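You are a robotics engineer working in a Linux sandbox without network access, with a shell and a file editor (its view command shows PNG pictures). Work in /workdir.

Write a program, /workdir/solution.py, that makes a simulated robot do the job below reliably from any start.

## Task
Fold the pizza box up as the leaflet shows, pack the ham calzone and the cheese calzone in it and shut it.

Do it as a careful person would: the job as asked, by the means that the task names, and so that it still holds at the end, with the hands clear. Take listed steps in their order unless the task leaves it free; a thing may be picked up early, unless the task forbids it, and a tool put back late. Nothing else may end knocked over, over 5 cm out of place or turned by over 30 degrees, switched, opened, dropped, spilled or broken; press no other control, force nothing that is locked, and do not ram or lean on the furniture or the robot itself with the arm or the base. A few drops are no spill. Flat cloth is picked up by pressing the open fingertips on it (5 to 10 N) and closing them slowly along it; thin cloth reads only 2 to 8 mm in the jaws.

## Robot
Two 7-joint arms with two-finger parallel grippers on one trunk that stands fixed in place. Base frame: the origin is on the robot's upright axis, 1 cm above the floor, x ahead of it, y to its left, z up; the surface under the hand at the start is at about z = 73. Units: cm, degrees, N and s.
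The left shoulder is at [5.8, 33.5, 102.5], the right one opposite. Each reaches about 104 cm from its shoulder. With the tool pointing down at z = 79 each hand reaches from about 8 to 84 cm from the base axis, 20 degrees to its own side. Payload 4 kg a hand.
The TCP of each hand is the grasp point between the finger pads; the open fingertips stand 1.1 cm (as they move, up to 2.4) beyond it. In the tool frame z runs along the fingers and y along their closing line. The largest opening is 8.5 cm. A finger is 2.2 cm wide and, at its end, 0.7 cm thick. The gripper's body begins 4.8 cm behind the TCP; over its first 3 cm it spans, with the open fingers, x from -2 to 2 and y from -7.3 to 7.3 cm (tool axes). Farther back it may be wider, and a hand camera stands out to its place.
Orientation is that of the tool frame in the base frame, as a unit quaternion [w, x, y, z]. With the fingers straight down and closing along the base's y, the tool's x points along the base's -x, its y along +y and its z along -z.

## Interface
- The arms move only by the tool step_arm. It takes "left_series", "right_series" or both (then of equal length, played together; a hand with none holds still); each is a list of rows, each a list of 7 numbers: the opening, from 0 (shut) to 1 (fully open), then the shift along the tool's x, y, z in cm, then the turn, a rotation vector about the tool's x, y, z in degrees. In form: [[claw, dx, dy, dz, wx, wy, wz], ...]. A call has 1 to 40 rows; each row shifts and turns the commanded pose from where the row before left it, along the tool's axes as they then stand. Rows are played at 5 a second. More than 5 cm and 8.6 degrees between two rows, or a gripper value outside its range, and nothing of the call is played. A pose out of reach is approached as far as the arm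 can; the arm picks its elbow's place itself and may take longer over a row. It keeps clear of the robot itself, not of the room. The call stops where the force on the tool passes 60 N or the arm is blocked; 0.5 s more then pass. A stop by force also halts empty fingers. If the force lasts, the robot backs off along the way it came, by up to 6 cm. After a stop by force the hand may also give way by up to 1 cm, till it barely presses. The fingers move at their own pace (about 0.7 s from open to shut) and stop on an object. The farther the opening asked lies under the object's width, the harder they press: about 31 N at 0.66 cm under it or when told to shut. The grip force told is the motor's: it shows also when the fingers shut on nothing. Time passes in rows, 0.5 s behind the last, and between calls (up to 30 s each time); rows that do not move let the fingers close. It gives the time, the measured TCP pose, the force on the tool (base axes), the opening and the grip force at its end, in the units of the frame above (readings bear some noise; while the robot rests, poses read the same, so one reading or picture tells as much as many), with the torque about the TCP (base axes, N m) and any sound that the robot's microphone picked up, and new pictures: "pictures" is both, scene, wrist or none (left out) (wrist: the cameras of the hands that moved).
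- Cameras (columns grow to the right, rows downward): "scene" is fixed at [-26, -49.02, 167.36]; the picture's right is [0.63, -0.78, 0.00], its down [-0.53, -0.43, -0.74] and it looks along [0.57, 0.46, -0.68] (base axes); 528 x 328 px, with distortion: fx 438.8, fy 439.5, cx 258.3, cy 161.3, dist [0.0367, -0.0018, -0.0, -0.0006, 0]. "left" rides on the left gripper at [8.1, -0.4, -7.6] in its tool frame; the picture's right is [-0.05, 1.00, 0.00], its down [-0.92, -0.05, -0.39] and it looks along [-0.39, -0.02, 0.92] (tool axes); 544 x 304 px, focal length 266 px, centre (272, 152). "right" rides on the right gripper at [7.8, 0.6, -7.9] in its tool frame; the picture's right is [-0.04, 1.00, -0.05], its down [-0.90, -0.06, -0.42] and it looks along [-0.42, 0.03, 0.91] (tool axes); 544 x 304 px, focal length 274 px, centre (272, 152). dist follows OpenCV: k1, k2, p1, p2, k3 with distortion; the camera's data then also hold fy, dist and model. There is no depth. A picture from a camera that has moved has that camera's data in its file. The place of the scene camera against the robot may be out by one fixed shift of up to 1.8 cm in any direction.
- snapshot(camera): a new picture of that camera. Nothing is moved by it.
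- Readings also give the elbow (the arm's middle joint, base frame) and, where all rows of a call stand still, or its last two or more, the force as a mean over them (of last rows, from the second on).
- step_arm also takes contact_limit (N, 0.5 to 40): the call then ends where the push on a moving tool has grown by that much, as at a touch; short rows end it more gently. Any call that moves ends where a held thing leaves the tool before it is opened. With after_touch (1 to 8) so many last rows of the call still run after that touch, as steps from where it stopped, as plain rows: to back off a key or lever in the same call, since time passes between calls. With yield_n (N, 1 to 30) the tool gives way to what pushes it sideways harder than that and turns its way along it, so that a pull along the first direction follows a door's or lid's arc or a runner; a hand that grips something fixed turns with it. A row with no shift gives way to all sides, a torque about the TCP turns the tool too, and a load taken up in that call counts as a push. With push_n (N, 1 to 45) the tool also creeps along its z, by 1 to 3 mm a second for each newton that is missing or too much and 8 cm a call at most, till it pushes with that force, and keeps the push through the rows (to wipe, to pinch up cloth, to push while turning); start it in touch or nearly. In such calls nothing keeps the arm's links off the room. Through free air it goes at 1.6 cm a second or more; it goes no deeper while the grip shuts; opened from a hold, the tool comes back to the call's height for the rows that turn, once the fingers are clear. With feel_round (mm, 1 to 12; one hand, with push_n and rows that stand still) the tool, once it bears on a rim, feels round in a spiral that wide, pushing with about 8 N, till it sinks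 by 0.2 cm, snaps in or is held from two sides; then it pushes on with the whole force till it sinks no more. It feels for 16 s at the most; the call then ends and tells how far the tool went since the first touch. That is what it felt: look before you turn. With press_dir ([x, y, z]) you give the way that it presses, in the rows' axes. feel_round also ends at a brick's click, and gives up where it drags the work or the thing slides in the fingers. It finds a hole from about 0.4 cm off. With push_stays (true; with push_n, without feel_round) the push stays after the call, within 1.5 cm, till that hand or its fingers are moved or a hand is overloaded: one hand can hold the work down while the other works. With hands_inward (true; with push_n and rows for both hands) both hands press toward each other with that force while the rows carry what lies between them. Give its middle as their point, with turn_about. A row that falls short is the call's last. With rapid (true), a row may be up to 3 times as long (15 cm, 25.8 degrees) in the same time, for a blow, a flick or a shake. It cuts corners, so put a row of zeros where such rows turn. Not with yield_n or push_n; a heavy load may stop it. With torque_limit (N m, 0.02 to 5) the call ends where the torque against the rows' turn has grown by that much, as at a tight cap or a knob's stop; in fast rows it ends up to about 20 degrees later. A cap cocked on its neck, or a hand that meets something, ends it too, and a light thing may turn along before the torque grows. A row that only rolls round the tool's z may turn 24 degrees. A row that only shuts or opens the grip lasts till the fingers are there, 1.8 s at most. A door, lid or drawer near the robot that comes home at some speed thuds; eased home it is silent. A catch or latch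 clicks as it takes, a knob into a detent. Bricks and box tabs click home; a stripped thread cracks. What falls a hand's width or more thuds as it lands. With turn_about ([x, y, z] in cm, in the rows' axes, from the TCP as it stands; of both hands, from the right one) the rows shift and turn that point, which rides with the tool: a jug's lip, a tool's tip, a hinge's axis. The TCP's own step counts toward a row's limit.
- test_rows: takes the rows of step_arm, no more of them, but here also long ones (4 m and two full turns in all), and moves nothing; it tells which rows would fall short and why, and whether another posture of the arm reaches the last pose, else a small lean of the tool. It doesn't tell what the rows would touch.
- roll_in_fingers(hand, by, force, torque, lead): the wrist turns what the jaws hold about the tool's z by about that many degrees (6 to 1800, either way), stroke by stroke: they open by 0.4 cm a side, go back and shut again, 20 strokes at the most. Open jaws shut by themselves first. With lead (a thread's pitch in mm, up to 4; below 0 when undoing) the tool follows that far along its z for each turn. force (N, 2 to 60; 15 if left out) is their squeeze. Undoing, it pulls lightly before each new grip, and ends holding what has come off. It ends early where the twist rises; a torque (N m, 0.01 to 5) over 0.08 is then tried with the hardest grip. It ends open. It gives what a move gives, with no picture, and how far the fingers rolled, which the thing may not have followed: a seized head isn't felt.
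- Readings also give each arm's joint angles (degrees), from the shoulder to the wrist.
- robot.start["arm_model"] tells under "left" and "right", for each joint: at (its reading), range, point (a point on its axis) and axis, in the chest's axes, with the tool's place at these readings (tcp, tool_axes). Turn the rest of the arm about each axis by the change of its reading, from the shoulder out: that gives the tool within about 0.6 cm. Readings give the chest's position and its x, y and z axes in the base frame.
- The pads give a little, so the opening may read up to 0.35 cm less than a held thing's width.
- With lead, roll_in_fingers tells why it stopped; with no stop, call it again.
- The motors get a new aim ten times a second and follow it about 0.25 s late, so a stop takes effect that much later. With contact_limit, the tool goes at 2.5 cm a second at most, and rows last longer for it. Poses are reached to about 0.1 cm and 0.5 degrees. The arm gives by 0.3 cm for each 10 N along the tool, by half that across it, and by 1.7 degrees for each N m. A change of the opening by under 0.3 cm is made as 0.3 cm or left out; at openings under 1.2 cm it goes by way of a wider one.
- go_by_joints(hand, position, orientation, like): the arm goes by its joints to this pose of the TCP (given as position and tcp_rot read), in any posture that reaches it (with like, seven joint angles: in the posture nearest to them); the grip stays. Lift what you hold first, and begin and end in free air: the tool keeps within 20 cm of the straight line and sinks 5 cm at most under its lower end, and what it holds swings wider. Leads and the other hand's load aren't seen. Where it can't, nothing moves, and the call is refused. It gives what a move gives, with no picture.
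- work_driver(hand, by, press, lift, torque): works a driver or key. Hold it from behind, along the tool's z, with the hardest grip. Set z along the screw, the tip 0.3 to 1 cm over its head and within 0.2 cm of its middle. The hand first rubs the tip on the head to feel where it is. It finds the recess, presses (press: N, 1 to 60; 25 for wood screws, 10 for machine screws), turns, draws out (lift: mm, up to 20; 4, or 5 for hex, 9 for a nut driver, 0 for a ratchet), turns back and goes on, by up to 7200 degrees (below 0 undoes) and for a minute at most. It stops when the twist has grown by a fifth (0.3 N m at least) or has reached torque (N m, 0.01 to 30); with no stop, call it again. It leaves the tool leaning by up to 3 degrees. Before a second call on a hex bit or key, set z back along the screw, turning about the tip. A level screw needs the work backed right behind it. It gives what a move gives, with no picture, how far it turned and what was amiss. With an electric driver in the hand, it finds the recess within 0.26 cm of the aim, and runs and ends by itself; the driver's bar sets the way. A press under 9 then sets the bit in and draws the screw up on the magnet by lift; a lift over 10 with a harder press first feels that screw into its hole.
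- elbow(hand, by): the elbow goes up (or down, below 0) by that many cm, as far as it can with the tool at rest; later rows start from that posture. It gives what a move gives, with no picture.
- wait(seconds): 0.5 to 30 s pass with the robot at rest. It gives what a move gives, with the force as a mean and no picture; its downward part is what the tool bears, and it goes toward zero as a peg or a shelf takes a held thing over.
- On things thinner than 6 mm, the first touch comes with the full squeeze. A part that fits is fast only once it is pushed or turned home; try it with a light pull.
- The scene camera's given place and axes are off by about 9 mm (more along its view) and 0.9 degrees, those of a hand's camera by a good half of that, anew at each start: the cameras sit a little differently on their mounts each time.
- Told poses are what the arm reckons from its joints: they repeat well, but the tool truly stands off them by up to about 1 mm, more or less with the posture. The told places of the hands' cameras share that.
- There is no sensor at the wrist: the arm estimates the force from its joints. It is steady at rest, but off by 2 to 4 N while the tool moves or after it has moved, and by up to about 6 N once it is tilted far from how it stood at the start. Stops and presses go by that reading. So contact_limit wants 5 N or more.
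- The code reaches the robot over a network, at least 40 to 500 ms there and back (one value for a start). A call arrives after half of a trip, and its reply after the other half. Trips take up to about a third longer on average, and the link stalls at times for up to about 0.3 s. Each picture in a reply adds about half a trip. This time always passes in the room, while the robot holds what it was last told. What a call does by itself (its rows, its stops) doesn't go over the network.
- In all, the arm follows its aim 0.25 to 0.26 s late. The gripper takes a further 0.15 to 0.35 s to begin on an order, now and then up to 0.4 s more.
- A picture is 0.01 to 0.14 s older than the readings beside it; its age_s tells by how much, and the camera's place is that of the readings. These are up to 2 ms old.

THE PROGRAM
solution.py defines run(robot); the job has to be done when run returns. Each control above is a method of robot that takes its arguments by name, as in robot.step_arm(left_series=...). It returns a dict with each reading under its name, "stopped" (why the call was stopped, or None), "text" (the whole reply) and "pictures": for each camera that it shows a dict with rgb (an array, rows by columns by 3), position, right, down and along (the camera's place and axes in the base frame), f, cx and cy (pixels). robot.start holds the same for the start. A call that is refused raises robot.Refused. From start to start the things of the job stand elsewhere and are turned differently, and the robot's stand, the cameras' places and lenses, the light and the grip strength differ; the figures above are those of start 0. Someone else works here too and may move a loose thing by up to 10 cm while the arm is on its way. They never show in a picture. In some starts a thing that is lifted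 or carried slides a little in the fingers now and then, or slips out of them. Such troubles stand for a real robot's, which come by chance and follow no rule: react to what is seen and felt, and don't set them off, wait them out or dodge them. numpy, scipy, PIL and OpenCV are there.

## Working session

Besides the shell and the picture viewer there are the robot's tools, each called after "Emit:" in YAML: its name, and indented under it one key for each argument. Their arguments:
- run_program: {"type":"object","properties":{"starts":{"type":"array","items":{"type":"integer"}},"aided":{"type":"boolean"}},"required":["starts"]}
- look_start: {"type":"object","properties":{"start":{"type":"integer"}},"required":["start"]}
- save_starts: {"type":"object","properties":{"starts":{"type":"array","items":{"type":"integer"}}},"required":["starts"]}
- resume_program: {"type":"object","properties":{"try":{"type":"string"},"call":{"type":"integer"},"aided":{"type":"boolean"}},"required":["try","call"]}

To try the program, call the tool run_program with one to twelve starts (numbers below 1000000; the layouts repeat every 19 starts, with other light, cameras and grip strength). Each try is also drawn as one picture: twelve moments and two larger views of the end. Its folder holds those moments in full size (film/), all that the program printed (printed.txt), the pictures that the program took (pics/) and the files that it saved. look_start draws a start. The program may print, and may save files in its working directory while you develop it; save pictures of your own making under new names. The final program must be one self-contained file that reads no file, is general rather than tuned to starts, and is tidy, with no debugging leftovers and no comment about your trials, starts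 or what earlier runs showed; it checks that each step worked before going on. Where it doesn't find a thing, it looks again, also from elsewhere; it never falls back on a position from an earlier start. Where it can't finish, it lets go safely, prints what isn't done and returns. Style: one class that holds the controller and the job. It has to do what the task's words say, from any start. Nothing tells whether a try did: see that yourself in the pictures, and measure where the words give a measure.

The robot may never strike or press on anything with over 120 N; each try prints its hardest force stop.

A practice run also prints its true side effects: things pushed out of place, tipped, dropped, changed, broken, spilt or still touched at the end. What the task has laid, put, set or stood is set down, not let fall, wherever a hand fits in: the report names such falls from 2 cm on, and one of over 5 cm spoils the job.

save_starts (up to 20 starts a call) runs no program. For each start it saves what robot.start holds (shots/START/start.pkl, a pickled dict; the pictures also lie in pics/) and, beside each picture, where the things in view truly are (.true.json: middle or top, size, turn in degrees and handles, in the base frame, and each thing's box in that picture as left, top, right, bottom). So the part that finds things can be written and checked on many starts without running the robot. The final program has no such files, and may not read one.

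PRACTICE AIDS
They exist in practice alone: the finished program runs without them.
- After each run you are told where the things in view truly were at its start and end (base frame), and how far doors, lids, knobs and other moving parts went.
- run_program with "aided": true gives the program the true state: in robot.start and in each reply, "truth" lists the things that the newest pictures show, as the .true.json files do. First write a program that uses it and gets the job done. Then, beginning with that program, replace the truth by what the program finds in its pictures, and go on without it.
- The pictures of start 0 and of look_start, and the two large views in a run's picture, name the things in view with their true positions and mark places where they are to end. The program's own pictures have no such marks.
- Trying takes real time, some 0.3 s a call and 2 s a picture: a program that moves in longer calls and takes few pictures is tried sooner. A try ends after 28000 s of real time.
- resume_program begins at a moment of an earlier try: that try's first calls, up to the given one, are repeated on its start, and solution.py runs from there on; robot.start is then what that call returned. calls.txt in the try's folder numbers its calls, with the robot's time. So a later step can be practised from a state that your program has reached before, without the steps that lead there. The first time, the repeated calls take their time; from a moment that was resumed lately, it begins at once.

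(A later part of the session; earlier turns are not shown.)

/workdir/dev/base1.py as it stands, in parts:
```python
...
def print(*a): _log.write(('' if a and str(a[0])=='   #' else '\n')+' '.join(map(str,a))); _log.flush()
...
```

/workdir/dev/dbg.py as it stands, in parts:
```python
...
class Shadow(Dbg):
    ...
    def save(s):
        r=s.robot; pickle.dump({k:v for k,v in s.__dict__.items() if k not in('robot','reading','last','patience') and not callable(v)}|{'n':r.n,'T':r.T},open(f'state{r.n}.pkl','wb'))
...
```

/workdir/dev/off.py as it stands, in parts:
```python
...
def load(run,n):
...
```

```bash
cd /workdir && cat src/70_job.py; cat dev/dbg.py dev/full.py dev/x2.py dev/mk.py
```

```text
    # ---- Packing ----

    @staticmethod
    def rim_of(place, yaw):
        return place + CALZONE @ turn(Z, -yaw)

    def carry_poses(self, calzone, berth, grip, spin, high):
        """The calzone's places and yaws on its way into the box, and the poses of the hand that holds it."""
        start, goal = calzone.place, self.to_base(berth + Z * 0.1)
        level = max(self.table + high, start[2] + 4.5)
        aloft = [(np.r_[(start + (goal - start) * part)[:2], level], part) for part in np.linspace(0, 1, 7)]
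        way = [(place, calzone.yaw + spin * part) for place, part in
               [(start + Z * 9, 0), (start, 0), *aloft, (goal + Z * 4, 1), (goal, 1)]]
        tips = (np.clip(4 * grip[0, 2], -0.6, 0.6), 0, 0.2 + abs(grip[2, :2]) @ (FINGER_WIDTH / 2, 2.4))
        return way, [self.jaws(self.to_box(place + turn(Z, yaw) @ tips), turn(Z, yaw - self.box[2]) @ grip, 4.5)[:2]
                     for place, yaw in way]

    def plan_carry(self, calzone, berth, others):
        """Plans a grip across the calzone and a way into the box that touches neither card nor other food."""
        food = np.reshape([self.rim_of(other.place, other.yaw) for other in others], (-1, 3))
        card, strokes = self.to_base(self.card_points(self.folds)), []
        for heading, lean, tilt, yaw, high in product((0, 180), (0, -8, 8, -16, 16, -27, 27, -38, 38), (0, -8, 8), (90, 270), (5.7, 22)):
            spin = (self.box[2] + yaw - calzone.yaw + 180) % 360 - 180
            tag = turn(X, tilt) @ attitude(heading, lean), spin, high
            way, poses = self.carry_poses(calzone, berth, *tag)
            balls = np.array([place + HAND_BALLS[:, :3] @ axes.T for place, axes in poses])
            swept = np.vstack([self.rim_of(*each) for each in way[2:-2]])
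            if min(self.gap(balls, np.vstack([card, food + Z * 2]), 0.6, first=2).min(), norm(swept[:, None] - card).min() - 1) > 0:
                strokes.append((poses, abs(lean) / 10 + abs(tilt) / 4 + abs(spin) / 120 + high / 4, tag))
        plan = self.plan_solo(strokes)
        fingers = calzone.place + np.outer((-3.4, 3.4), turn(Z, calzone.yaw) @ Y)
        plan.cost += 10 * max(0, 2 - norm(fingers[:, None] - food).min(initial=9))
        plan.calzone, plan.berth = calzone, berth
        return plan

    def plan_packing(self):
        """Prefers the nearer calzone and the farther berth, so that neither calzone passes over the other."""
        def rank(plan):
            start = self.to_box(plan.calzone.place)
            return plan.cost + norm(start) / 2 - norm(start - plan.berth) / 4

        return min((self.plan_carry(calzone, berth, [other for other in self.packed + self.loose if other is not calzone])
                    for calzone, berth in product(self.loose, self.berths or BERTHS)), key=rank)

    def take_softly(self, hand, place, axes):
        """Sets the fingertips down beside the calzone, which is widest at its foot, and lifts it with the least squeeze."""
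        self.descend(hand, (place + Z * 3, axes))
        if not self.glide(hand, [(place + Z * 0.3, axes)], pace=0.3, contact_limit=5):
            raise RuntimeError("the fingers do not fit round a calzone")
        self.set_jaws(hand, 5.4)
        self.glide(hand, [(place - Z * 1.8, axes)], pace=0.08, contact_limit=5)
        self.gripping, place = hand, self.aim[hand][0] + Z * 0.12
        for width in (4.42, 4.36, 4.3, 4.2):
            self.set_jaws(hand, 5.4)
            self.glide(hand, [(place, axes)], pace=0.3)
            for slack in (0.64, 0.32, 0):
                self.set_jaws(hand, width + slack)
            any(self.glide(hand, [(place + Z * 0.8, axes)], pace=0.15, rest=3) for _ in range(3))
            if self.reading[hand + "_finger_force"] > 1.3:
                return
            self.glide(hand, [(place + Z * 0.2, axes)], pace=0.15, contact_limit=5)
        raise RuntimeError("the fingers get no hold of a calzone")

    def pack_one(self, plan):
        self.take_places(plan)
        hand, calzone, (grip, spin, high) = plan.hand, plan.calzone, plan.tag
        self.set_jaws(hand, 6.1)
        view, perched = self.view(hand), calzone.place[2] > self.table + PERCHED
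        near = self.find_perched(view, calzone.place) if perched else self.find_calzones(view, calzone.place, 2.5)
        if not near or cos(near[0].yaw - calzone.yaw) < 0.96:
            raise RuntimeError("a calzone is not where it was")
        spin += (calzone.yaw - near[0].yaw + 180) % 360 - 180
        _, grasp, *way = self.carry_poses(near[0], plan.berth, grip, spin, high)[1]
        self.take_softly(hand, *grasp)
        while not self.glide(hand, way, pace=1, rest=1):
            self.glide(hand, rest=3)
            if self.reading[hand + "_finger_force"] < 0.7:
                self.slipped_at = self.pose(hand)[0] - Z * 4
                raise RuntimeError("a calzone slipped from the fingers")
            way = way[np.argmin([norm(place - self.pose(hand)[0]) for place, _ in way]):]
        self.let_go()
        self.glide(hand, [(way[-1][0] + Z * 4, way[-1][1])], pace=1)

    def loose_calzones(self, wanted):
        """Looks where food fell or lay, and then all over the table, for calzones outside the box."""
        if self.slipped_at is not None:
            perched = self.find_perched(self.look(HANDS, self.slipped_at, 28), self.slipped_at)
            if perched:
                return perched
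            self.slipped_at = None
        for headings in (None, (0, 180), (90, 270)):
            if headings:
                self.find_food([self.look(HANDS, self.table_middle, 52, headings)])
            found = []
            for patch in self.patches:
                view = self.look(HANDS, patch, 34)
                self.find_food([view])
                for calzone in self.find_calzones(view, patch, 16):
                    calzone.place[2] -= BOARD * (self.distance(calzone.place, "board") > 0)
                    outside = abs(self.to_box(calzone.place)[:2]).max() > HALF and self.on_table(calzone.place)
                    if outside and all(norm(calzone.place - other.place) > 4 for other in found):
                        found.append(calzone)
            if len(found) >= wanted or found and headings:
                return sorted(found, key=lambda calzone: -calzone.score)[:wanted]
        raise RuntimeError("a calzone cannot be found")

    def pack(self):
        """Brings each calzone to a berth in the box; one that has fallen across both berths is laid anew first."""
        trouble = "they do not come to lie in the box"
        for _ in range(12):
            self.packed = self.find_calzones(self.inspect(), self.to_base(Z * CARD), 6)
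            if len(self.packed) > 1:
                return
            rims = [self.to_box(self.rim_of(each.place, each.yaw)) for each in self.packed]
            self.berths = [berth for berth in BERTHS if all((rim[:, 0] * np.sign(berth[0])).max() < 0.1 for rim in rims)]
            try:
                self.loose = self.loose_calzones(2 - len(self.packed)) if self.berths else self.packed
                if not (self.berths and self.make_reachable(["pack"], ["shut"])):
                    self.pack_one(self.plan_packing())
            except RuntimeError as error:
                trouble = self.note(error)
        raise RuntimeError(f"the calzones are not packed: {trouble}")

    # ---- The job ----

    def survey(self, pictures):
        """Finds the blank and the room, and calibrates the hand cameras on the blank and on a touch of it."""
        views = [self.view(camera, pictures.get(camera)) for camera in (*HANDS, "scene")]
        if not self.search_box(views, calibrate=True, table_doubt=1):
            raise RuntimeError("the blank cannot be found")
        left, wall = self.find_wall(views[:1])
        self.obstacles = {"wall": np.array([wall]), "unexplored": np.array([(*Z, self.table + STOVE_HEIGHT)])}
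        self.table_middle = self.to_base((0, 0, 0)) + turn(Z, left) @ (self.box[:2] @ wall[:2] - wall[3] - 34, -6, 0)
        views = [self.look(["left"], self.table_middle, 52, [left + angle]) for angle in (90, 0)]
        if self.fit_box(views, calibrate=True, table_doubt=1) < 0.75:
            raise RuntimeError("the blank does not lie still")
        self.find_room(views)
        views += [self.look(["left"], self.to_base((0, 6, 0)), 36, (-30, 0)), self.look(["right"], self.to_base((0, 6, 0)), 36)]
        self.perform(self.touch_blank())
        if self.fit_box(views, calibrate=True) < 0.75 or min(self.fit_box([view]) for view in views[::-1]) < 0.65:
            raise RuntimeError("the blank does not lie still")
        self.find_room(views)

    def touch_blank(self):
        """Feels how high the table is."""
        strokes = [([self.finger((0, y, high), attitude(heading)) for high in (10, -1.5)], abs(y) / 10, None)
                   for heading, y in product(range(0, 360, 45), (-5, 0, 10, 20)) if self.on_table(self.to_base((0, y, 0)), 2)]
        plan = self.plan_solo(strokes)
        hand, _ = yield plan
        place, axes = plan.poses[1]
        self.glide(hand, [(place + Z * 3.5, axes)])
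        if self.glide(hand, [(place, axes)], pace=0.15, contact_limit=6):
            raise RuntimeError("the finger does not reach the table")
        self.table = self.pose(hand)[0][2] - TIP - CARD

    def step(self, name):
        steps = {"top": self.crease_top, "front": self.raise_front, "inner": self.roll_inner_wall,
                 "flap": self.raise_flap, "back": self.crease_back, "lid": self.raise_back,
                 "pack": lambda: iter([self.plan_packing()]), "shut": self.shut_lid}
        for sx in (-1, 1):
            steps |= {f"side{sx}": partial(self.raise_side, sx), f"wing{sx}": partial(self.raise_wing, sx)}
            steps |= {f"ear{sx}{sy}": partial(self.turn_ear, sx, sy) for sy in (-1, 1)}
        return steps[name]()

    def perform(self, step, plan=None):
        plan = plan or next(step)
        self.take_places(plan)
        self.track_box(HANDS if plan.pin else [plan.hand])
        with suppress(StopIteration):
            step.send((plan.hand, plan.tag))
        self.free_hands()

    def after(self, name):
        """The fold angles that a step is expected to leave."""
        if name not in RESTS:
            return dict.fromkeys(self.folds, 90.0) if name == "shut" else self.folds
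        return self.folds | {name: RESTS[name]} | FOLLOWERS.get(name, {})

    def effort(self, due, later, box, limit=np.inf):
        """How awkward the steps that are due, and a little the later ones, would be with the box at this pose."""
        kept, self.box, effort = (self.box, self.folds), box, 0
        for name in due + later:
            if effort < limit:
                cost, self.folds = next(self.step(name)).cost, self.after(name)
                effort = max(effort, cost) if name in due else effort + np.clip(cost - AWKWARD + 1, 0, 1)
        self.box, self.folds = kept
        return effort

    def slides(self, spot):
        """Yields ways to slide the box, with their tolls: short ones first that bring a box point in easy reach."""
        card = np.vstack([along_line(outline, 3) for outline in self.panels(self.folds).values()])
        middle = np.array([(0, (card[:, 1].min() + card[:, 1].max()) / 2, 0)])
        moves = np.moveaxis(np.mgrid[-30:17:2, -36:25:2, -220:221:10], 0, -1)
        boxes = self.box + moves + self.to_base(middle) - self.spread(self.box + moves * Z, middle)[..., 0, :]
        points = self.spread(boxes, card)
        clearances = self.distance(points).min(-1)
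        free = (clearances > 1.2) & self.on_table(self.spread(boxes, np.array([(0, -3, 0), (0, 7, 0)])), 4).all(-1)
        steps = norm(np.moveaxis(np.mgrid[-1:2, -1:2, -1:2], 0, -1)) * 0.06
        tolls = np.where(moves.any(-1), 99.0, 0)
        for _ in range(45):
            onward = grey_erosion(tolls, structure=-steps, mode="nearest") + np.maximum(3 - clearances, 0) / 30
            tolls = np.where(free, np.minimum(tolls, onward), tolls)
        reach = np.max([norm((self.spread(boxes, spot[None]) - self.shoulder[hand])[..., 0, :2]) for hand in HANDS], 0)
        ranks = tolls + np.maximum(reach - 60, 0) / 4 + np.maximum(5 - clearances, 0) / 2 + 12 * (~self.on_table(points)).mean(-1)
        padded = np.pad(tolls, 1, constant_values=99)
        while ranks.min() < 99:
            cells = [np.unravel_index(ranks.argmin(), ranks.shape)]
            while tolls[cells[-1]]:
                near = padded[tuple(slice(i, i + 3) for i in cells[-1])] + np.where(steps, steps, 99)
                cells.append(tuple(np.add(cells[-1], np.unravel_index(near.argmin(), near.shape)) - 1))
            yield np.array([boxes[cell] for cell in cells[::-1]]), tolls[cells[0]]
            ranks += 2 * np.exp(-norm((moves - moves[cells[0]]) / (5, 5, 20)) ** 2)

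    def make_reachable(self, due, later):
        """Slides the box to a better place if a step that is due would be awkward where it lies. Returns whether it did."""
        if self.effort(due, [], self.box) < AWKWARD:
            return False
        self.find_food([self.look(HANDS, patch, 40) for patch in self.patches or [self.table_middle]])
        best, best_way = self.effort(due, later, self.box), None
        spot = Y * (-3 if due[0] in TRAY_STEPS else 17 if due[0] in LID_STEPS[:3] else 3)
        for tries, (way, toll) in enumerate(self.slides(spot)):
            if tries > (12 if best < AWKWARD else 50):
                break
            if next(self.slide_box(way)).cost < AWKWARD:
                effort = self.effort(due, later, way[-1], best - toll) + toll
                if effort < best:
                    best, best_way = effort, way
        if best_way is not None:
            self.perform(self.slide_box(best_way))
            self.inspect()
        return best_way is not None

    def fold(self, stage):
        """Folds the creases of one stage, the handiest first, until all are seen to stand."""
        trouble = "it springs back too far"
        for attempts_left in range(7, -1, -1):
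            todo = [name for name, (_, least) in stage.items() if self.folds[name] < least]
            if not todo:
                return
            if not attempts_left:
                raise RuntimeError(f"the box is not folded ({', '.join(todo)}): {trouble}")
            phase = TRAY_STEPS if todo[0] in TRAY_STEPS else LID_STEPS
            later = phase[phase.index(list(stage)[-1]) + 1:]
            try:
                if max(self.folds["side-1"], self.folds["side1"]) > 70:
                    self.make_reachable(todo, later)
                while todo:
                    steps = {name: self.step(name) for name in todo}
                    plans = {name: next(step) for name, step in steps.items()}
                    name = min(plans, key=lambda each: plans[each].cost)
                    self.perform(steps[name], plans[name])
                    self.folds = self.after(name)
                    todo.remove(name)
            except RuntimeError as error:
                trouble = self.note(error)
            self.inspect(stage)

    def shut(self):
        trouble = "it springs open"
        for _ in range(5):
            try:
                self.make_reachable(["shut"], [])
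                self.perform(self.step("shut"))
                self.folds = self.after("shut")
            except RuntimeError as error:
                trouble = self.note(error)
            self.inspect(["shut"])
            if self.folds["back"] + self.folds["lid"] > 172:
                return
        raise RuntimeError(f"the lid is not shut: {trouble}")

    def do_job(self):
        try:
            self.survey(self.robot.start["pictures"])
        except RuntimeError as error:
            self.note(error)
            self.survey({})
        for stage in STAGES:
            self.fold(stage)
        self.pack()
        self.shut()

    def note(self, error):
        return error


def run(robot):
    packer = PizzaBoxPacker(robot)
    try:
        packer.do_job()
    except (RuntimeError, robot.Refused) as error:
        print(f"The job is not done: {error}.")
        with suppress(RuntimeError, robot.Refused):
            packer.free_hands()

import pickle, base64, traceback, time
np.set_printoptions(precision=1,suppress=True,linewidth=200)
_log=open('log.txt','w'); _all=open('all.txt','w')
def log(*a,both=True):
    for f in (_log,_all) if both else (_all,): f.write(' '.join(map(str,a))+'\n'); f.flush()
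SH={'left side':'LS','right side':'RS','left front ear':'LFE','right front ear':'RFE','left back ear':'LBE','right back ear':'RBE','front wall':'FW','wall top':'WT','inner wall':'IW','back wall':'BW','lid':'LID','left lid wing':'LW','right lid wing':'RW','lid flap':'FL'}
class Spy:
    def __init__(s,r): s.r=r; s.start=r.start; s.Refused=r.Refused; s.n=0; s.T={}; s.shown={}; s.job=None; s.loud=False; s.see(r.start)
    def see(s,rep):
        s.new={t['name'].replace('pizza box ',''):t for t in rep.get('truth') or []}; s.T.update(s.new)
    def changes(s):
        out=[]
        for k,v in SH.items():
            if k in s.new and abs(s.new[k]['now']-s.shown.get(k,0))>1.5: s.shown[k]=s.new[k]['now']; out.append(f"{v}={s.shown[k]:.0f}")
        for k in ('pizza box','ham calzone','cheese calzone'):
            b=s.new.get(k)
            if b:
                v=np.array([*b['centre'],b['yaw'],b['tilt']])
                if (abs(v-s.shown.get(k,0))>[.15,.15,.15,1.5,1.5]).any(): s.shown[k]=v; out.append(f'{k[:3]}{v}')
        return ' '.join(out)
    def __getattr__(s,name):
        def call(**kw):
            g=''
            if name=='go_by_joints':
                j=s.job; h=kw['hand']; B=j.balls(h,*j.place_arm(h,np.linspace(j.posture(h)[0],kw['like'],12))); O=j.balls_now(OTHER[h])
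                g='gaps '+' '.join(f'{v[0]:.1f}/{v.min():.1f}/{v[-1]:.1f}' for v in (j.gap(B,O[k:],RADII[k:],k) for k in (0,14)))
            try: rep=getattr(s.r,name)(**kw)
            except s.Refused as e: log('REFUSED',name,g or str(e)[:150]); raise
            s.n+=1; s.see(rep); j=s.job; out=f"{s.n} {name[:4]} t={rep.get('t')}"
            for h in HANDS:
                if (h+'_series' in kw or kw.get('hand')==h) and h+'_position' in rep:
                    R=Rotation.from_quat(np.roll(rep[h+'_tcp_rot'],-1)).as_matrix(); p=np.array(rep[h+'_position']); w=rep[h+'_width']
                    tip=TIP+5.715*(np.sqrt(1-(w/11.43-0.103)**2)-0.9947)
                    out+=f" {h[0]}{j.to_box(p+R[:,2]*tip)} F{np.round(rep[h+'_wrist_force']@turn(Z,j.box[2])).astype(int)}"+(f" w{w} g{rep[h+'_finger_force']:.0f}" if w>0.05 else '')
            if j.pinning and j.pinning+'_position' in rep:
                d=(rep[j.pinning+'_position']-j.aim[j.pinning][0])@turn(Z,j.box[2])
                if abs(d-s.shown.get('d',0)).max()>.15: s.shown['d']=d; out+=f' pin{d}'
            ex={k:v for k,v in rep.items() if k not in ('text','taken','t','truth','pictures','chest position','chest axes','head pan, tilt') and v is not None and not k.startswith(('left_','right_'))}
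            ex={k[:150]:str(v)[:90] for k,v in ex.items() if 'stopped in' not in k and 'joints allow' not in k}
            log(out,g,'#',s.changes(),ex or '',both=s.loud or any('so far' not in k and 'left the tool' not in v and not ('changed by as much' in v and s.n<25) for k,v in ex.items()))
            return rep
        return call
class Dbg(PizzaBoxPacker):
    loose=packed=[]; slipped_at=None
    def __init__(s,robot):
        spy=Spy(robot); spy.job=s
        if STATE:
            d=pickle.loads(base64.b64decode(STATE)); spy.n=d.pop('n'); spy.T=d.pop('T')|spy.T; s.__dict__.update(d); s.robot=spy
            s.reading=spy.wait(seconds=0.5)
        else: super().__init__(spy)
    def mark(s,tag):
        r=s.robot
        log(f'== {tag} call {r.n} t={s.reading["t"]} box{s.box}',' '.join(f"{v}={r.T[k]['now']:.0f}"+'?'*(k not in r.new) for k,v in SH.items() if k in r.T and abs(r.T[k]['now'])>1))
        pickle.dump({k:v for k,v in s.__dict__.items() if k not in('robot','reading')}|{'n':r.n,'T':r.T},open(f'state{r.n}.pkl','wb'))
    def snap(s,*cams):
        for c in cams or ('scene',): s.robot.snapshot(camera=c)
    def true_box(s):
        T=s.robot.new; b=s.robot.T['pizza box']; c=np.array(b['centre'][:2]); yaw=b['yaw']
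        P={'left side':(-7.65,0),'right side':(7.65,0),'front wall':(0,-7.65),'back wall':(0,7.65)}
        A=np.array([v for k,v in P.items() if k in T]+[(0,0)]); B=np.array([T[k]['pivot'][:2] for k in P if k in T]+[c])
        if len(A)>3:
            yaw=np.degrees(np.angle((((B-B.mean(0))@[1,1j])*((A-A.mean(0))@[1,-1j])).sum())); c=B.mean(0)-turn(Z,yaw)[:2,:2]@A.mean(0)
        return np.array([*c,yaw])
class Stop(Exception): pass
class Shadow(Dbg):
    patience=0
    def err(s):
        if 'pizza box' not in s.robot.new: return '[?]'
        d=(s.box-s.true_box()+180)%360-180; d[:2]=(d*(1,1,0)@turn(Z,s.box[2]))[:2]; return str(d)
    def ferr(s,names=None):
        T=s.robot.new; return ' '.join(f"{SH[v]}={s.folds[k]:.0f}/{T[v]['now']:.0f}" for k,v in NM.items() if v in T and (k in (names or ()) or abs(s.folds[k]-T[v]['now'])>8))
    def note(s,e):
        tb=traceback.extract_tb(e.__traceback__); log('!!',s.robot.n,str(e)[:110],'<',' '.join(f.name for f in tb[1:]))
        s.patience-='work is out of reach' not in str(e)
        if s.patience<0: s.snap('scene'); raise Stop()
        return e
    def fit_box(s,views,**k):
        s.share=super().fit_box(views,**k); return s.share
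    def view(s,*a):
        v=super().view(*a)
        if len(a)<2 or not a[1]: pickle.dump((s.reading|{'pictures':None},s.robot.new,s.true_box(),{k:x for k,x in s.__dict__.items() if k not in('robot','reading','last') and not callable(x)}),open(f'view{s.robot.n}.pkl','wb'))
        return v
    def track_box(s,hands):
        b=s.box.copy()
        try: super().track_box(hands)
        finally: log(f'  track {s.robot.n} {s.share:.2f} moved{s.box-b} err{s.err()}',both=s.share<.55 or 'pizza box' in s.robot.new and (abs((s.box-s.true_box()+180)%360-180)>(.4,.4,1.5)).any())
    def inspect(s,creases=()):
        try: return super().inspect(creases)
        finally: log(f'  inspect {s.robot.n} {s.share:.2f} err{s.err()}',s.ferr(creases)); s.save()
    def save(s):
        r=s.robot; pickle.dump({k:v for k,v in s.__dict__.items() if k not in('robot','reading','last','patience') and not callable(v)}|{'n':r.n,'T':r.T},open(f'state{r.n}.pkl','wb'))
    def survey(s,p):
        super().survey(p); T=s.robot.T
        log(f'survey {s.robot.n} box{s.box} err{s.err()} table {s.table:.2f}/{T["pizza box"]["centre"][2]-.15:.2f}'); s.save()
    def perform(s,step,plan=None):
        plan=plan or next(step); L=step.gi_frame.f_locals
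        ln=lambda a:f'{np.degrees(np.arccos(min(1,-a[2,2]))):.0f}'
        if plan.cost<np.inf: log(s.robot.n,step.__name__,*[L[k] for k in ('name','sx','sy') if k in L],L['way'][-1] if 'way' in L else '',plan.hand[0],f'c{plan.cost:.1f} lean',ln(plan.poses[-1][1]),ln(plan.pin.pose[1]) if plan.pin else '')
        super().perform(step,plan)
    def pack_one(s,plan):
        c,berth=plan.calzone,plan.berth
        if plan.cost<np.inf: log(s.robot.n,'pack',c.place,c.yaw,berth[0],plan.hand[0],f'c{plan.cost:.1f} l{np.degrees(np.arccos(-plan.tag[0][2,2])):.0f} spin{plan.tag[1]:.0f} h{plan.tag[2]}')
        super().pack_one(plan)
NM={'side-1':'left side','side1':'right side','ear-1-1':'left front ear','ear1-1':'right front ear','ear-11':'left back ear','ear11':'right back ear','front':'front wall','top':'wall top','inner':'inner wall','back':'back wall','lid':'lid','wing-1':'left lid wing','wing1':'right lid wing','flap':'lid flap'}
def run(robot):
    try: main(robot)
    except Stop: pass
    except Exception: log('\n'.join(l[:160] for l in traceback.format_exc().split('\n') if '^^' not in l)[-700:])

def main(robot):
    s=Shadow(robot); s.patience=2
    s.do_job(); log('DONE',s.robot.n,s.reading['t'],s.ferr(['back','lid','flap']))
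class X2(Shadow):
    def card_points(s,f): return np.vstack([super().card_points(f),(0,0,-30)])
    def st(s,h): r=s.reading; return f" {r[h+'_width']:.2f}/{r[h+'_finger_force']:.1f}"+'!'*bool(r['stopped'])
    def glide(s,h,*a,**k):
        ok=super().glide(h,*a,**k)
        if s.gripping and s.opening[h]<4.6: s.o+=s.st(h)+f"F{s.force(h)[2]-s.f0:.0f}"
        return ok
    def take_softly(s,h,place,axes):
        n=min(('ham calzone','cheese calzone'),key=lambda n:norm(s.robot.T[n]['centre']-place)); T=lambda:s.robot.T[n]; rng=np.random.default_rng(0)
        for k in range(REP):
            s.o=''; s.f0=s.force(h)[2]; c0=np.array(T()['centre'])
            try: super().take_softly(h,place+rng.normal(0,.12,3)*(1,1,0)*(k>0),axes)
            finally: log(s.o,f"off{(s.pose(h)[0]+2.2*axes[:,2]-T()['centre'])@turn(Z,T()['yaw'])} dz{T()['centre'][2]-c0[2]:.1f} tilt{T()['tilt']}")
            if k<REP-1:
                s.glide(h,[(s.aim[h][0]-Z*.7,axes)],pace=.3); s.gripping=None; s.set_jaws(h,6.1); place=place+(T()['centre']-c0)*(1,1,0)
REP=4
def main(robot):
    s=X2(robot); s.patience=1; s.survey(robot.start['pictures'])
    s.pack()
"""mk.py final | mk.py EXPERIMENT.py [STATE.pkl]"""
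import sys,glob,base64
s=''.join(open(f).read() for f in sorted(glob.glob('/workdir/src/*.py')))
open('/workdir/dev/core.py','w').write(s)
if len(sys.argv)>1:
    if sys.argv[1]!='final':
        st=base64.b64encode(open(sys.argv[2],'rb').read()).decode() if len(sys.argv)>2 else ''
        s+=f'\nSTATE="{st}"\n'+open('/workdir/dev/dbg.py').read()+open(sys.argv[1]).read()
    compile(s,'s','exec'); open('/workdir/solution.py','w').write(s)
```

```bash
cd /workdir && cat runs/076_start44/log.txt | cut -c1-400; sed -n '28,75p' runs/076_start44/all.txt | cut -c1-220
```

```text
11 touch_blank  r c0.1 lean 0 
  track 13 0.80 moved[-0.2  0.8 -0.2] err[-0.7  0.3 -0.2]
survey 16 box[ 43.   18.3 -45.5] err[ 0.1  0.  -0.2] table 74.83/74.95
  inspect 18 0.95 err[ 0.   0.  -0.1] 
22 pack [ 41.5 -10.4  75.8] 57 -2.9 r c3.1 l0 spin-12 h5.7
31 step t=94.0 r[ 19.3 -21.3   1. ] F[0 0 1] w5.39 g0  #  {'stopped': 'stopped in row 13 (right hand): the force on the tool changed by as much as was asked; the'}
 4.48/1.9F1 4.48/1.7F-1 off[-0.2  0.  -1.3] dz0.7 tilt0
42 step t=116.0 r[ 19.3 -21.4   1. ] F[0 0 2] w5.42 g0  #  {'stopped': 'stopped in row 12 (right hand): the force on the tool changed by as much as was asked; the'}
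 4.44/0.0!F3 4.48/0.7F-0 4.48/0.7F-2 4.48/0.1F-1 4.44/1.0F1 4.41/1.0F-2 4.41/1.0F-0 4.38/1.1F2 4.38/1.0F-3 4.38/1.5F-1 4.55/0.2F1 4.27/0.1!F-1 4.27/0.7F-2 4.27/1.1F-2 4.27/0.2F-2 off[-0.3  0.1 -1.3] dz0.1 tilt0
!! 71 the fingers get no hold of a calzone < pack_one pack_one take_softly take_softly
  inspect 76 0.96 err[ 0.1 -0.2  0. ] 
78 pack [ 41.4 -10.5  75.8] 57 -2.9 r c3.0 l0 spin-12 h5.7
85 step t=197.9 r[ 19.2 -21.1   1. ] F[0 0 0] w5.42 g1  #  {'stopped': 'stopped in row 13 (right hand): the force on the tool changed by as much as was asked; the'}
 4.48/0.7F-0 4.44/0.1F-3 4.44/0.1F-2 4.09/0.1!F0 4.41/0.3F-3 4.41/0.0F-2 4.41/0.3F-2 4.17/1.5F-0 4.17/1.0F-4 4.17/1.3F-2 4.55/0.0F-0 4.27/0.9!F-1 4.27/0.0F-2 4.27/0.3F-4 4.27/0.5F-2 off[-0.2  0.1 -1.3] dz0.1 tilt0
!! 114 the fingers get no hold of a calzone < pack_one pack_one take_softly take_softly
23 go_b t=74.8 l[ 2.8 23.9 21.6] F[0 0 0] gaps 13.0/13.0/52.9 22.6/22.6/55.3 #  
24 go_b t=77.7 r[ 17.8 -28.1  22. ] F[ 0 -2  1] gaps 53.3/36.9/36.9 55.7/37.0/37.0 #  
25 go_b t=79.7 r[ 19.4 -21.3  10. ] F[-1  0  1] gaps 36.8/32.6/32.6 36.8/36.5/36.7 #  
26 step t=81.8 r[ 19.4 -21.3  10.5] F[-2  0  1] w6.09 g0  #  
27 snap t=None  #  
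28 step t=85.9 r[ 19.3 -21.3   4.5] F[-1  0  2] w6.09 g0  #  
29 step t=88.8 r[ 19.2 -21.3   1.8] F[ 0 -2  1] w6.09 g0  #  
30 step t=90.5 r[ 19.2 -21.3   1.6] F[ 0 -2  2] w5.35 g0  #  
31 step t=94.0 r[ 19.3 -21.3   1. ] F[0 0 1] w5.39 g0  #  {'stopped': 'stopped in row 13 (right hand): the force on the tool changed by as much as was asked; the'}
32 step t=95.1 r[ 19.3 -21.3   1.2] F[-1  0  1] w5.35 g0  #  
33 step t=96.9 r[ 19.2 -21.3   1.1] F[-1  0  1] w5.08 g0  #  
34 step t=98.2 r[ 19.2 -21.3   1.1] F[-1  0  1] w4.79 g0  #  
35 step t=100.1 r[ 19.2 -21.3   1.1] F[-2  0  2] w4.48 g2  #  
36 step t=102.8 r[ 19.3 -21.3   1.8] F[0 0 0] w4.48 g2  # che[ 41.5 -10.3  77.9  56.    0. ] 
 4.48/1.9F1 4.48/1.7F-1 off[-0.2  0.  -1.3] dz0.7 tilt0
37 step t=104.2 r[ 19.3 -21.3   1. ] F[-1  1  1] w4.48 g1  # che[ 41.6 -10.3  77.2  56.    0. ] 
38 step t=105.9 r[ 19.3 -21.3   1.4] F[-1  1  2] w6.12 g0  #  
39 step t=108.2 r[ 19.3 -21.3   4.5] F[ 0  0 -1] w6.12 g0  #  
40 step t=111.1 r[ 19.3 -21.4   1.8] F[ 0 -1  2] w6.12 g0  #  
41 step t=112.8 r[ 19.3 -21.4   1.6] F[ 0 -1  2] w5.42 g0  #  
42 step t=116.0 r[ 19.3 -21.4   1. ] F[0 0 2] w5.42 g0  #  {'stopped': 'stopped in row 12 (right hand): the force on the tool changed by as much as was asked; the'}
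43 step t=117.1 r[ 19.3 -21.4   1.1] F[0 0 1] w5.42 g0  #  
44 step t=118.4 r[ 19.3 -21.4   1.1] F[0 0 1] w5.04 g0  #  
45 step t=120.2 r[ 19.3 -21.4   1. ] F[0 0 1] w4.76 g0  #  
46 step t=122.4 r[ 19.3 -21.4   1. ] F[ 0 -1  4] w4.44 g0  #  {'stopped': 'stopped in row 2 (right hand): the held thing left the tool; the commanded pose is now the'}
47 step t=123.7 r[ 19.3 -21.4   1. ] F[ 1 -1  1] w4.48 g1  #  
48 step t=126.4 r[ 19.3 -21.4   1.8] F[-1 -1  0] w4.48 g1  # che[ 41.5 -10.3  77.9  56.    0. ] 
49 step t=128.1 r[ 19.3 -21.4   1.2] F[-1  0  0] w4.48 g0  # che[ 41.5 -10.3  77.3  56.    0. ] 
50 step t=129.8 r[ 19.3 -21.4   1.3] F[-1  0  1] w5.35 g0  #  
51 step t=130.9 r[ 19.3 -21.4   1.2] F[-1  0  1] w5.35 g0  #  
52 step t=132.2 r[ 19.3 -21.4   1. ] F[-2  0  1] w4.97 g0  #  
53 step t=134.0 r[ 19.3 -21.4   1. ] F[-1  0  2] w4.69 g0  #  
54 step t=135.8 r[ 19.3 -21.4   1. ] F[-1  0  3] w4.44 g1  #  
55 step t=138.5 r[ 19.3 -21.4   1.8] F[ 0 -1 -1] w4.41 g1  # che[ 41.5 -10.3  78.   56.    0. ] 
56 step t=140.2 r[ 19.3 -21.4   1.2] F[-1 -2  1] w4.41 g1  # che[ 41.5 -10.3  77.3  56.    0. ] 
57 step t=141.9 r[ 19.3 -21.4   1.3] F[-1 -2  2] w5.39 g0  #  
58 step t=143.0 r[ 19.3 -21.4   1.2] F[ 0 -1  2] w5.39 g0  #  
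59 step t=144.5 r[ 19.3 -21.4   1.1] F[ 0 -1  2] w5.0 g0  #  
60 step t=146.3 r[ 19.3 -21.4   1. ] F[ 0 -1  2] w4.58 g0  #  
61 step t=148.1 r[ 19.3 -21.4   1. ] F[ 0 -2  3] w4.38 g1  #  
62 step t=150.8 r[ 19.3 -21.4   1.8] F[-1 -1 -1] w4.38 g1  # che[ 41.5 -10.3  77.9  56.    0. ] 
63 step t=152.4 r[ 19.3 -21.5   1.2] F[ 0 -1  1] w4.38 g2  # che[ 41.5 -10.3  77.3  56.    0. ] 
64 step t=154.1 r[ 19.3 -21.4   1.4] F[ 1 -1  1] w5.42 g0  #  
65 step t=155.2 r[ 19.3 -21.4   1.1] F[ 0 -1  2] w5.42 g0  #  
66 step t=156.7 r[ 19.3 -21.4   1. ] F[-1  0  2] w4.83 g0  #  
67 step t=158.0 r[ 19.3 -21.4   1. ] F[ 0 -1  3] w4.55 g0  #  
68 step t=161.2 r[ 19.3 -21.4   1.1] F[0 0 1] w4.27 g0  #  {'stopped': 'stopped in row 2 (right hand): the held thing left the tool; the commanded pose is now the'}
69 step t=162.5 r[ 19.3 -21.4   1.1] F[0 0 0] w4.27 g1  #  
```

```bash
cd /workdir && sed -n '76,125p' runs/076_start44/all.txt | cut -c1-130 | grep -v "w5\.\|w6\." ; cat runs/076_start34/log.txt | cut -c1-200; grep -h "w4\.[0-9]* g" runs/072_start27/all.txt runs/072_start44/all.txt runs/066_start29/all.txt | cut -c1-170 | tail -60
```

```text
70 step t=165.0 r[ 19.3 -21.4   1.8] F[-1  0 -1] w4.27 g1  # che[ 41.6 -10.2  77.9  56.    0. ] 
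71 step t=166.7 r[ 19.3 -21.4   1.2] F[-1  0  0] w4.27 g0  # che[ 41.6 -10.2  77.3  56.    0. ] 
 4.44/0.0!F3 4.48/0.7F-0 4.48/0.7F-2 4.48/0.1F-1 4.44/1.0F1 4.41/1.0F-2 4.41/1.0F-0 4.38/1.1F2 4.38/1.0F-3 4.38/1.5F-1 4.55/0.2F1 
!! 71 the fingers get no hold of a calzone < pack_one pack_one take_softly take_softly
74 step t=172.0 r[ 19.3 -21.4   8. ] F[ 0 -1 -1]  #  
75 go_b t=174.4 r[-0.1 -5.4 20.7] F[1 0 0] gaps 33.2/14.0/14.0 37.3/14.0/14.0 #  
76 snap t=None  #  
  inspect 76 0.96 err[ 0.1 -0.2  0. ] 
77 go_b t=178.0 r[ 21.6 -21.1  23.7] F[ 0 -1  1] gaps 14.0/14.0/36.4 14.0/14.0/39.8 #  
78 snap t=None  #  
78 pack [ 41.4 -10.5  75.8] 57 -2.9 r c3.0 l0 spin-12 h5.7
79 go_b t=183.7 r[ 19.3 -21.2  10. ] F[ 0 -1  1] gaps 36.4/32.5/32.7 39.8/36.7/36.7 #  
81 snap t=None  #  
88 step t=201.5 r[ 19.2 -21.1   1. ] F[ 0 -1  2] w4.76 g0  #  
89 step t=202.8 r[ 19.2 -21.1   1. ] F[ 0 -1  2] w4.48 g1  #  
90 step t=205.5 r[ 19.2 -21.1   1.7] F[-1  0 -1] w4.44 g0  #  
91 step t=207.2 r[ 19.2 -21.1   1.1] F[0 0 1] w4.44 g0  #  
95 step t=213.5 r[ 19.2 -21.1   1.1] F[1 0 2] w4.65 g0  #  
96 step t=215.9 r[ 19.3 -21.1   1. ] F[ 0 -1  3] w4.09 g0  #  {'stopped': 'stopped in row 2 (right hand): the held thing left the 
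97 step t=217.2 r[ 19.3 -21.1   1.1] F[ 0 -1 -1] w4.41 g0  #  
98 step t=219.7 r[ 19.3 -21.1   1.7] F[1 0 0] w4.41 g0  #  
99 step t=221.4 r[ 19.3 -21.1   1.2] F[0 0 0] w4.41 g0  #  
102 step t=225.9 r[ 19.2 -21.1   1.1] F[0 0 2] w4.93 g0  #  
103 step t=227.7 r[ 19.3 -21.1   1. ] F[ 0 -1  2] w4.58 g0  #  
104 step t=229.2 r[ 19.3 -21.1   1. ] F[ 0 -2  2] w4.17 g2  #  
105 step t=231.9 r[ 19.2 -21.1   1.7] F[-1 -1 -1] w4.17 g1  # che[ 41.6 -10.2  77.8  55.    0. ] 
106 step t=233.6 r[ 19.2 -21.    1.1] F[-1  0  1] w4.17 g1  # che[ 41.7 -10.2  77.2  55.    0. ] 
109 step t=237.9 r[ 19.3 -21.1   1.1] F[-1 -1  2] w4.83 g0  #  
110 step t=239.2 r[ 19.3 -21.1   1. ] F[-1  0  2] w4.55 g0  #  
111 step t=242.1 r[ 19.2 -21.1   1. ] F[ 0 -1  1] w4.27 g1  #  {'stopped': 'stopped in row 2 (right hand): the held thing left the
112 step t=243.4 r[ 19.2 -21.1   1. ] F[-1 -1  1] w4.27 g0  #  
113 step t=245.9 r[ 19.2 -21.1   1.8] F[ 0  0 -2] w4.27 g0  # che[ 41.6 -10.2  77.9  56.    0. ] 
114 step t=247.6 r[ 19.2 -21.    1.2] F[ 0 -1  0] w4.27 g0  # che[ 41.7 -10.2  77.3  56.    0. ] 
 4.48/0.7F-0 4.44/0.1F-3 4.44/0.1F-2 4.09/0.1!F0 4.41/0.3F-3 4.41/0.0F-2 4.41/0.3F-2 4.17/1.5F-0 4.17/1.0F-4 4.17/1.3F-2 4.55/0.0F
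11 touch_blank  l c0.2 lean 0 
survey 17 box[ 61.5  24.6 -48.2] err[0.1 0.  0. ] table 73.26/73.25
  inspect 19 0.96 err[ 0.   0.  -0.1] 
22 pack [75.   2.4 74.3] 153 -2.9 l c5.2 l16 spin69 h5.7
29 step t=76.9 l[26.1 -4.4  1.3] F[ 2 -1  3] w5.38 g0  #  {'stopped': 'stopped in row 16 (left hand): the force on the tool changed by as much as was asked; the '}
 4.48/2.0F0 4.48/2.0F-1 off[-0.7 -0.  -1. ] dz0.8 tilt0
40 step t=98.8 l[26.3 -4.6  1.3] F[1 0 2] w5.44 g0  #  {'stopped': 'stopped in row 16 (left hand): the force on the tool changed by as much as was asked; the '}
 4.48/2.0F-1 4.48/1.6F-3 off[-0.8 -0.  -0.9] dz0.7 tilt0
51 step t=119.8 l[26.2 -4.5  1.3] F[ 2 -1  3] w5.44 g0  #  {'stopped': 'stopped in row 15 (left hand): the force on the tool changed by as much as was asked; the '}
 4.45/1.4F1 4.45/1.1F-4 4.45/1.7F-1 4.45/2.1F0 4.45/2.1F-3 off[-0.7 -0.  -0.9] dz0.7 tilt2
69 step t=150.7 l[26.3 -4.8  1.3] F[ 1 -1  3] w5.41 g0  #  {'stopped': 'stopped in row 15 (left hand): the force on the tool changed by as much as was asked; the '}
 4.45/2.5F0 4.45/1.9F-2 off[-0.6 -0.1 -0.9] dz0.7 tilt0
  inspect 82 0.96 err[ 0.1 -0.  -0.3] 
85 pack [82.5  7.8 74.3] 312 2.9 l c6.8 l27 spin90 h5.7
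92 step t=201.7 l[26.9  4.9  1.5] F[ 1 -2  2] w5.44 g0  #  {'stopped': 'stopped in row 13 (left hand): the force on the tool changed by as much as was asked; the '}
 4.45/2.2F3 4.45/1.8F0 off[ 0.5  0.1 -0.7] dz0.7 tilt1
101 step t=217.1 l[26.9  4.7  4. ] F[ 3 -1  0] w6.11 g0  #  {'stopped': 'stopped in row 5 (left hand): the force on the tool changed by as much as was asked; the c'}
 off[ 0.7 -0.   1.4] dz0.0 tilt0
!! 101 the fingers do not fit round a calzone < pack_one pack_one take_softly take_softly
  inspect 105 0.95 err[ 0.1 -0.   0.1] 
107 pack [82.5  7.9 74.3] 312 2.9 l c6.4 l27 spin90 h5.7
114 step t=244.6 l[27.   4.6  1.5] F[ 2 -1  2] w5.38 g0  #  {'stopped': 'stopped in row 17 (left hand): the force on the tool changed by as much as was asked; the '}
 4.48/1.1F1 4.48/1.7F-2 off[ 0.6  0.  -0.7] dz0.7 tilt0
125 step t=264.8 l[27.   4.6  1.5] F[ 2 -1  2] w5.44 g0  #  {'stopped': 'stopped in row 13 (left hand): the force on the tool changed by as much as was asked; the '}
 4.45/2.3F0 4.45/1.7F-3 off[ 0.6  0.1 -0.8] dz0.8 tilt0
136 step t=286.1 l[27.   4.8  1.5] F[ 2 -1  2] w5.44 g1  #  {'stopped': 'stopped in row 14 (left hand): the force on the tool changed by as much as was asked; the '}
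 4.48/2.4F0 4.45/1.7F-2 off[ 0.6  0.1 -0.7] dz0.7 tilt0
147 step t=307.5 l[26.9  4.6  1.5] F[2 0 1] w5.44 g0  #  {'stopped': 'stopped in row 14 (left hand): the force on the tool changed by as much as was asked; the '}
 4.45/2.0F1 4.45/1.8F-3 off[ 0.4  0.1 -0.7] dz0.7 tilt1
  inspect 159 0.95 err[ 0.1 -0.  -0.3] 
363 step t=1052.2 l[ -6.3 -20.6   1.2] F[-1  1  0] w4.51 g2  #  
364 step t=1060.2 l[3.  0.4 0.6] F[ 0  2 -1] w4.51 g2  # ham[ 52.3  13.6  76.4 119.    0. ] 
384 step t=1102.8 r[-15.7 -17.1   1.1] F[ 0 -1  3] w4.56 g1  # che[  43.9  -10.4   77.  -165.     0. ] 
386 step t=1105.7 r[-15.7 -17.1   1.2] F[ 0 -2  3] w4.44 g3  #  
387 step t=1113.7 r[-2.9  0.4  0.6] F[ 0 -2  1] w4.44 g2  # che[ 47.   11.1  76.4 119.    0. ] 
353 step t=1083.8 r[-15.4 -16.1   1.2] F[-1  0  1] w4.55 g1  #  
355 step t=1086.9 r[-15.5 -16.1   1.2] F[-1  0  2] w4.44 g2  #  
356 step t=1095.8 r[2.8 0.5 1.5] F[-2  0  0] w4.44 g2  # ham[ 53.   16.5  77.4 132.    1. ] 
357 step t=1097.2 r[2.8 0.4 0.5] F[-2  0  0] w4.44 g2  # ham[ 53.   16.5  76.5 132.    0. ] 
376 step t=1135.7 r[-24.5 -10.4   1.5] F[-2 -1  0] w4.93 g2  #  {'stopped': 'stopped in row 2 (right hand): the held thing left the tool; the commanded pose is now the'}
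377 step t=1137.7 r[-24.5 -10.4   1.5] F[-1  0  2] w4.55 g2  #  
378 step t=1145.8 r[-3.   0.7  0.9] F[-2  0  1] w4.48 g0  # che[ 41.3 -10.4  77.2  56.    0. ] 
396 step t=1189.9 r[-24.6 -10.5   1.5] F[-1  0  1] w4.51 g0  #  
398 step t=1194.2 r[-24.6 -10.5   1.4] F[-2  1  1] w4.41 g0  #  {'stopped': 'stopped in row 2 (right hand): the held thing left the tool; the commanded pose is now the'}
399 step t=1195.4 r[-24.6 -10.5   1.4] F[-2  1  1] w4.44 g1  #  
401 step t=1199.6 r[-24.6 -10.5   1.4] F[-2  0  2] w4.3 g0  # che[ 41.3 -10.2  77.2  56.    2. ] {'stopped': 'stopped in row 2 (right hand): the held thing left the tool;
402 step t=1200.9 r[-24.6 -10.5   1.4] F[-2  0  1] w4.3 g1  #  
404 step t=1204.2 r[-24.6 -10.5   1.4] F[-2  1  2] w4.17 g1  #  
406 step t=1207.7 r[-24.6 -10.5   1.4] F[-2  0  2] w4.13 g2  #  
407 step t=1213.9 r[-4.5 -0.1  6.2] F[-2 -1  0] w4.3 g2  # che[ 50.1  12.2  76.3 -38.  160. ] {'stopped': 'stopped in row 28 (right hand): the held thing left the tool; t
408 step t=1215.4 r[-4.5 -0.1  6.1] F[-2  0  0] w4.03 g0  #  
409 step t=1216.9 r[-4.5 -0.1  6.3] F[-2 -1  0] w4.97 g0  #  
410 step t=1218.0 r[-4.5 -0.1  8.3] F[0 1 0] w4.97 g0  #  
180 step t=406.2 r[-2.  -5.8  5.3] F[ 1 -2 -1] w4.99 g1  # RFE=102 FW=90 
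184 step t=411.7 r[-1.9 -6.   2.4] F[ 1  3 12] w4.99 g28  # WT=84 IW=33 
185 step t=412.7 r[-1.9 -6.2  1.6] F[0 5 2] w4.47 g24  # FW=81 WT=60 IW=71 
336 step t=742.3 r[17.4 -9.2  1.3] F[ 0  0 -1] w4.73 g0  #  
337 step t=744.3 r[17.4 -9.1  1.2] F[ 0  0 -1] w4.32 g0  #  {'stopped': 'stopped in row 2 (right hand): the held thing left the tool; the commanded pose is now the'}
338 step t=746.4 r[17.4 -9.2  1.2] F[ 0  0 -2] w4.52 g2  #  {'stopped': 'stopped in row 2 (right hand): the held thing left the tool; the commanded pose is now the'}
```

```bash
cd /workdir && python3 - <<'E'
import pickle,glob
for r in ('076_start44','076_start34','072_start27','066_start29'):
    fs=sorted(glob.glob(f'runs/{r}/state*.pkl'),key=lambda f:int(f.split('state')[1][:-4]))
    for f in (fs[0],fs[-1]):
        T=pickle.load(open(f,'rb'))['T']
        for n in ('ham calzone','cheese calzone'):
            print(f,{k:v for k,v in T.get(n,{}).items() if k not in('box',)})
E
ls runs/076_start44/pics | tail -5; ls runs/076_start44
```

```text
runs/076_start44/state16.pkl {'name': 'ham calzone', 'centre': [51.7, -8.1, 77.2], 'size': [10.4, 4.8, 2.5], 'yaw': 126.0, 'tilt': 0, 'foot_top_z': [75.9, 78.4]}
runs/076_start44/state16.pkl {'name': 'cheese calzone', 'centre': [41.5, -10.2, 77.2], 'size': [10.4, 4.8, 2.5], 'yaw': 56.0, 'tilt': 0, 'foot_top_z': [75.9, 78.4]}
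runs/076_start44/state76.pkl {'name': 'ham calzone', 'centre': [51.7, -8.1, 77.2], 'size': [10.4, 4.8, 2.5], 'yaw': 126.0, 'tilt': 0, 'foot_top_z': [75.9, 78.4]}
runs/076_start44/state76.pkl {'name': 'cheese calzone', 'centre': [41.6, -10.2, 77.2], 'size': [10.4, 4.8, 2.5], 'yaw': 56.0, 'tilt': 0, 'foot_top_z': [75.9, 78.5]}
runs/076_start34/state17.pkl {'name': 'ham calzone', 'centre': [75.0, 2.5, 75.5], 'size': [10.4, 4.8, 2.5], 'yaw': 154.0, 'tilt': 0, 'foot_top_z': [74.2, 76.8]}
runs/076_start34/state17.pkl {'name': 'cheese calzone', 'centre': [82.5, 7.9, 75.5], 'size': [10.4, 4.8, 2.5], 'yaw': -48.0, 'tilt': 0, 'foot_top_z': [74.2, 76.8]}
runs/076_start34/state159.pkl {'name': 'ham calzone', 'centre': [59.9, 27.0, 74.8], 'size': [10.4, 4.8, 2.5], 'yaw': -139.0, 'tilt': 0, 'foot_top_z': [73.5, 76.1]}
runs/076_start34/state159.pkl {'name': 'cheese calzone', 'centre': [63.7, 22.7, 74.8], 'size': [10.4, 4.8, 2.5], 'yaw': 43.0, 'tilt': 0, 'foot_top_z': [73.5, 76.1]}
runs/072_start27/state16.pkl {'name': 'ham calzone', 'centre': [53.9, -9.2, 77.0], 'size': [10.4, 4.8, 2.5], 'yaw': 110.0, 'tilt': 0, 'foot_top_z': [75.7, 78.2]}
runs/072_start27/state16.pkl {'name': 'cheese calzone', 'centre': [43.9, -10.2, 77.0], 'size': [10.4, 4.8, 2.5], 'yaw': -165.0, 'tilt': 0, 'foot_top_z': [75.7, 78.2]}
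runs/072_start27/state412.pkl {'name': 'ham calzone', 'centre': [52.6, 13.0, 76.2], 'size': [10.4, 4.8, 2.5], 'yaw': 119.0, 'tilt': 0, 'foot_top_z': [75.0, 77.5]}
runs/072_start27/state412.pkl {'name': 'cheese calzone', 'centre': [47.3, 10.5, 76.2], 'size': [10.4, 4.8, 2.5], 'yaw': 119.0, 'tilt': 0, 'foot_top_z': [75.0, 77.5]}
runs/066_start29/state69.pkl {'name': 'ham calzone', 'centre': [65.9, -8.0, 75.9], 'size': [10.4, 4.8, 2.5], 'yaw': -34.0, 'tilt': 0, 'foot_top_z': [74.6, 77.1]}
runs/066_start29/state69.pkl {'name': 'cheese calzone', 'centre': [74.9, -9.8, 75.9], 'size': [10.4, 4.8, 2.5], 'yaw': 115.0, 'tilt': 0, 'foot_top_z': [74.6, 77.1]}
runs/066_start29/state325.pkl {'name': 'ham calzone', 'centre': [65.9, -8.0, 75.9], 'size': [10.4, 4.8, 2.5], 'yaw': -34.0, 'tilt': 0, 'foot_top_z': [74.6, 77.1]}
runs/066_start29/state325.pkl {'name': 'cheese calzone', 'centre': [74.9, -9.8, 75.9], 'size': [10.4, 4.8, 2.5], 'yaw': 115.0, 'tilt': 0, 'foot_top_z': [74.6, 77.1]}
100_right.png
104_right.json
104_right.png
143_scene.json
143_scene.png
all.txt
calls.txt
film
film.png
log.txt
pics
printed.txt
solution.py
state16.pkl
state18.pkl
state76.pkl
view11.pkl
view13.pkl
view18.pkl
view22.pkl
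view27.pkl
view4.pkl
view6.pkl
view76.pkl
view78.pkl
view8.pkl
view81.pkl
```

```bash
cd /workdir && ls runs/076_start44/pics runs/076_start44/film; python3 - <<'E'
from PIL import Image
import glob
fs=sorted(glob.glob('runs/076_start44/pics/*_right.png'))
print(fs)
ims=[Image.open(f).convert('RGB') for f in (fs[-4],fs[-1])]
W=Image.new('RGB',(1088,1216))
for i,im in enumerate(ims): W.paste(im.resize((1088,608),Image.LANCZOS),(0,608*i))
W.save('v/a.png')
E
sed -n 29,50p runs/076_start44/calls.txt | cut -c1-250
```

```text
runs/076_start44/film:
00_0s.png
01_26s.png
02_42s.png
03_64s.png
04_89s.png
05_106s.png
06_120s.png
07_143s.png
08_170s.png
09_206s.png
10_229s.png
11_248s.png

runs/076_start44/pics:
000_left.json
000_left.png
000_right.json
000_right.png
000_scene.json
000_scene.png
005_left.json
005_left.png
009_left.json
009_left.png
012_left.json
012_left.png
016_right.json
016_right.png
018_right.json
018_right.png
025_right.json
025_right.png
030_left.json
030_left.png
037_right.json
037_right.png
098_right.json
098_right.png
100_right.json
100_right.png
104_right.json
104_right.png
143_scene.json
143_scene.png
['runs/076_start44/pics/000_right.png', 'runs/076_start44/pics/016_right.png', 'runs/076_start44/pics/018_right.png', 'runs/076_start44/pics/025_right.png', 'runs/076_start44/pics/037_right.png', 'runs/076_start44/pics/098_right.png', 'runs/076_start44/pics/100_right.png', 'runs/076_start44/pics/104_right.png']
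29 88.8 s step_arm
30 90.5 s step_arm
31 94.0 s step_arm
32 95.1 s step_arm
33 96.9 s step_arm
34 98.2 s step_arm
35 100.1 s step_arm
36 102.8 s step_arm
37 104.2 s step_arm
38 105.9 s step_arm
39 108.2 s step_arm
40 111.1 s step_arm
41 112.8 s step_arm
42 116.0 s step_arm
43 117.1 s step_arm
44 118.4 s step_arm
45 120.2 s step_arm
46 122.4 s step_arm
47 123.7 s step_arm
48 126.4 s step_arm
49 128.1 s step_arm
50 129.8 s step_arm
```

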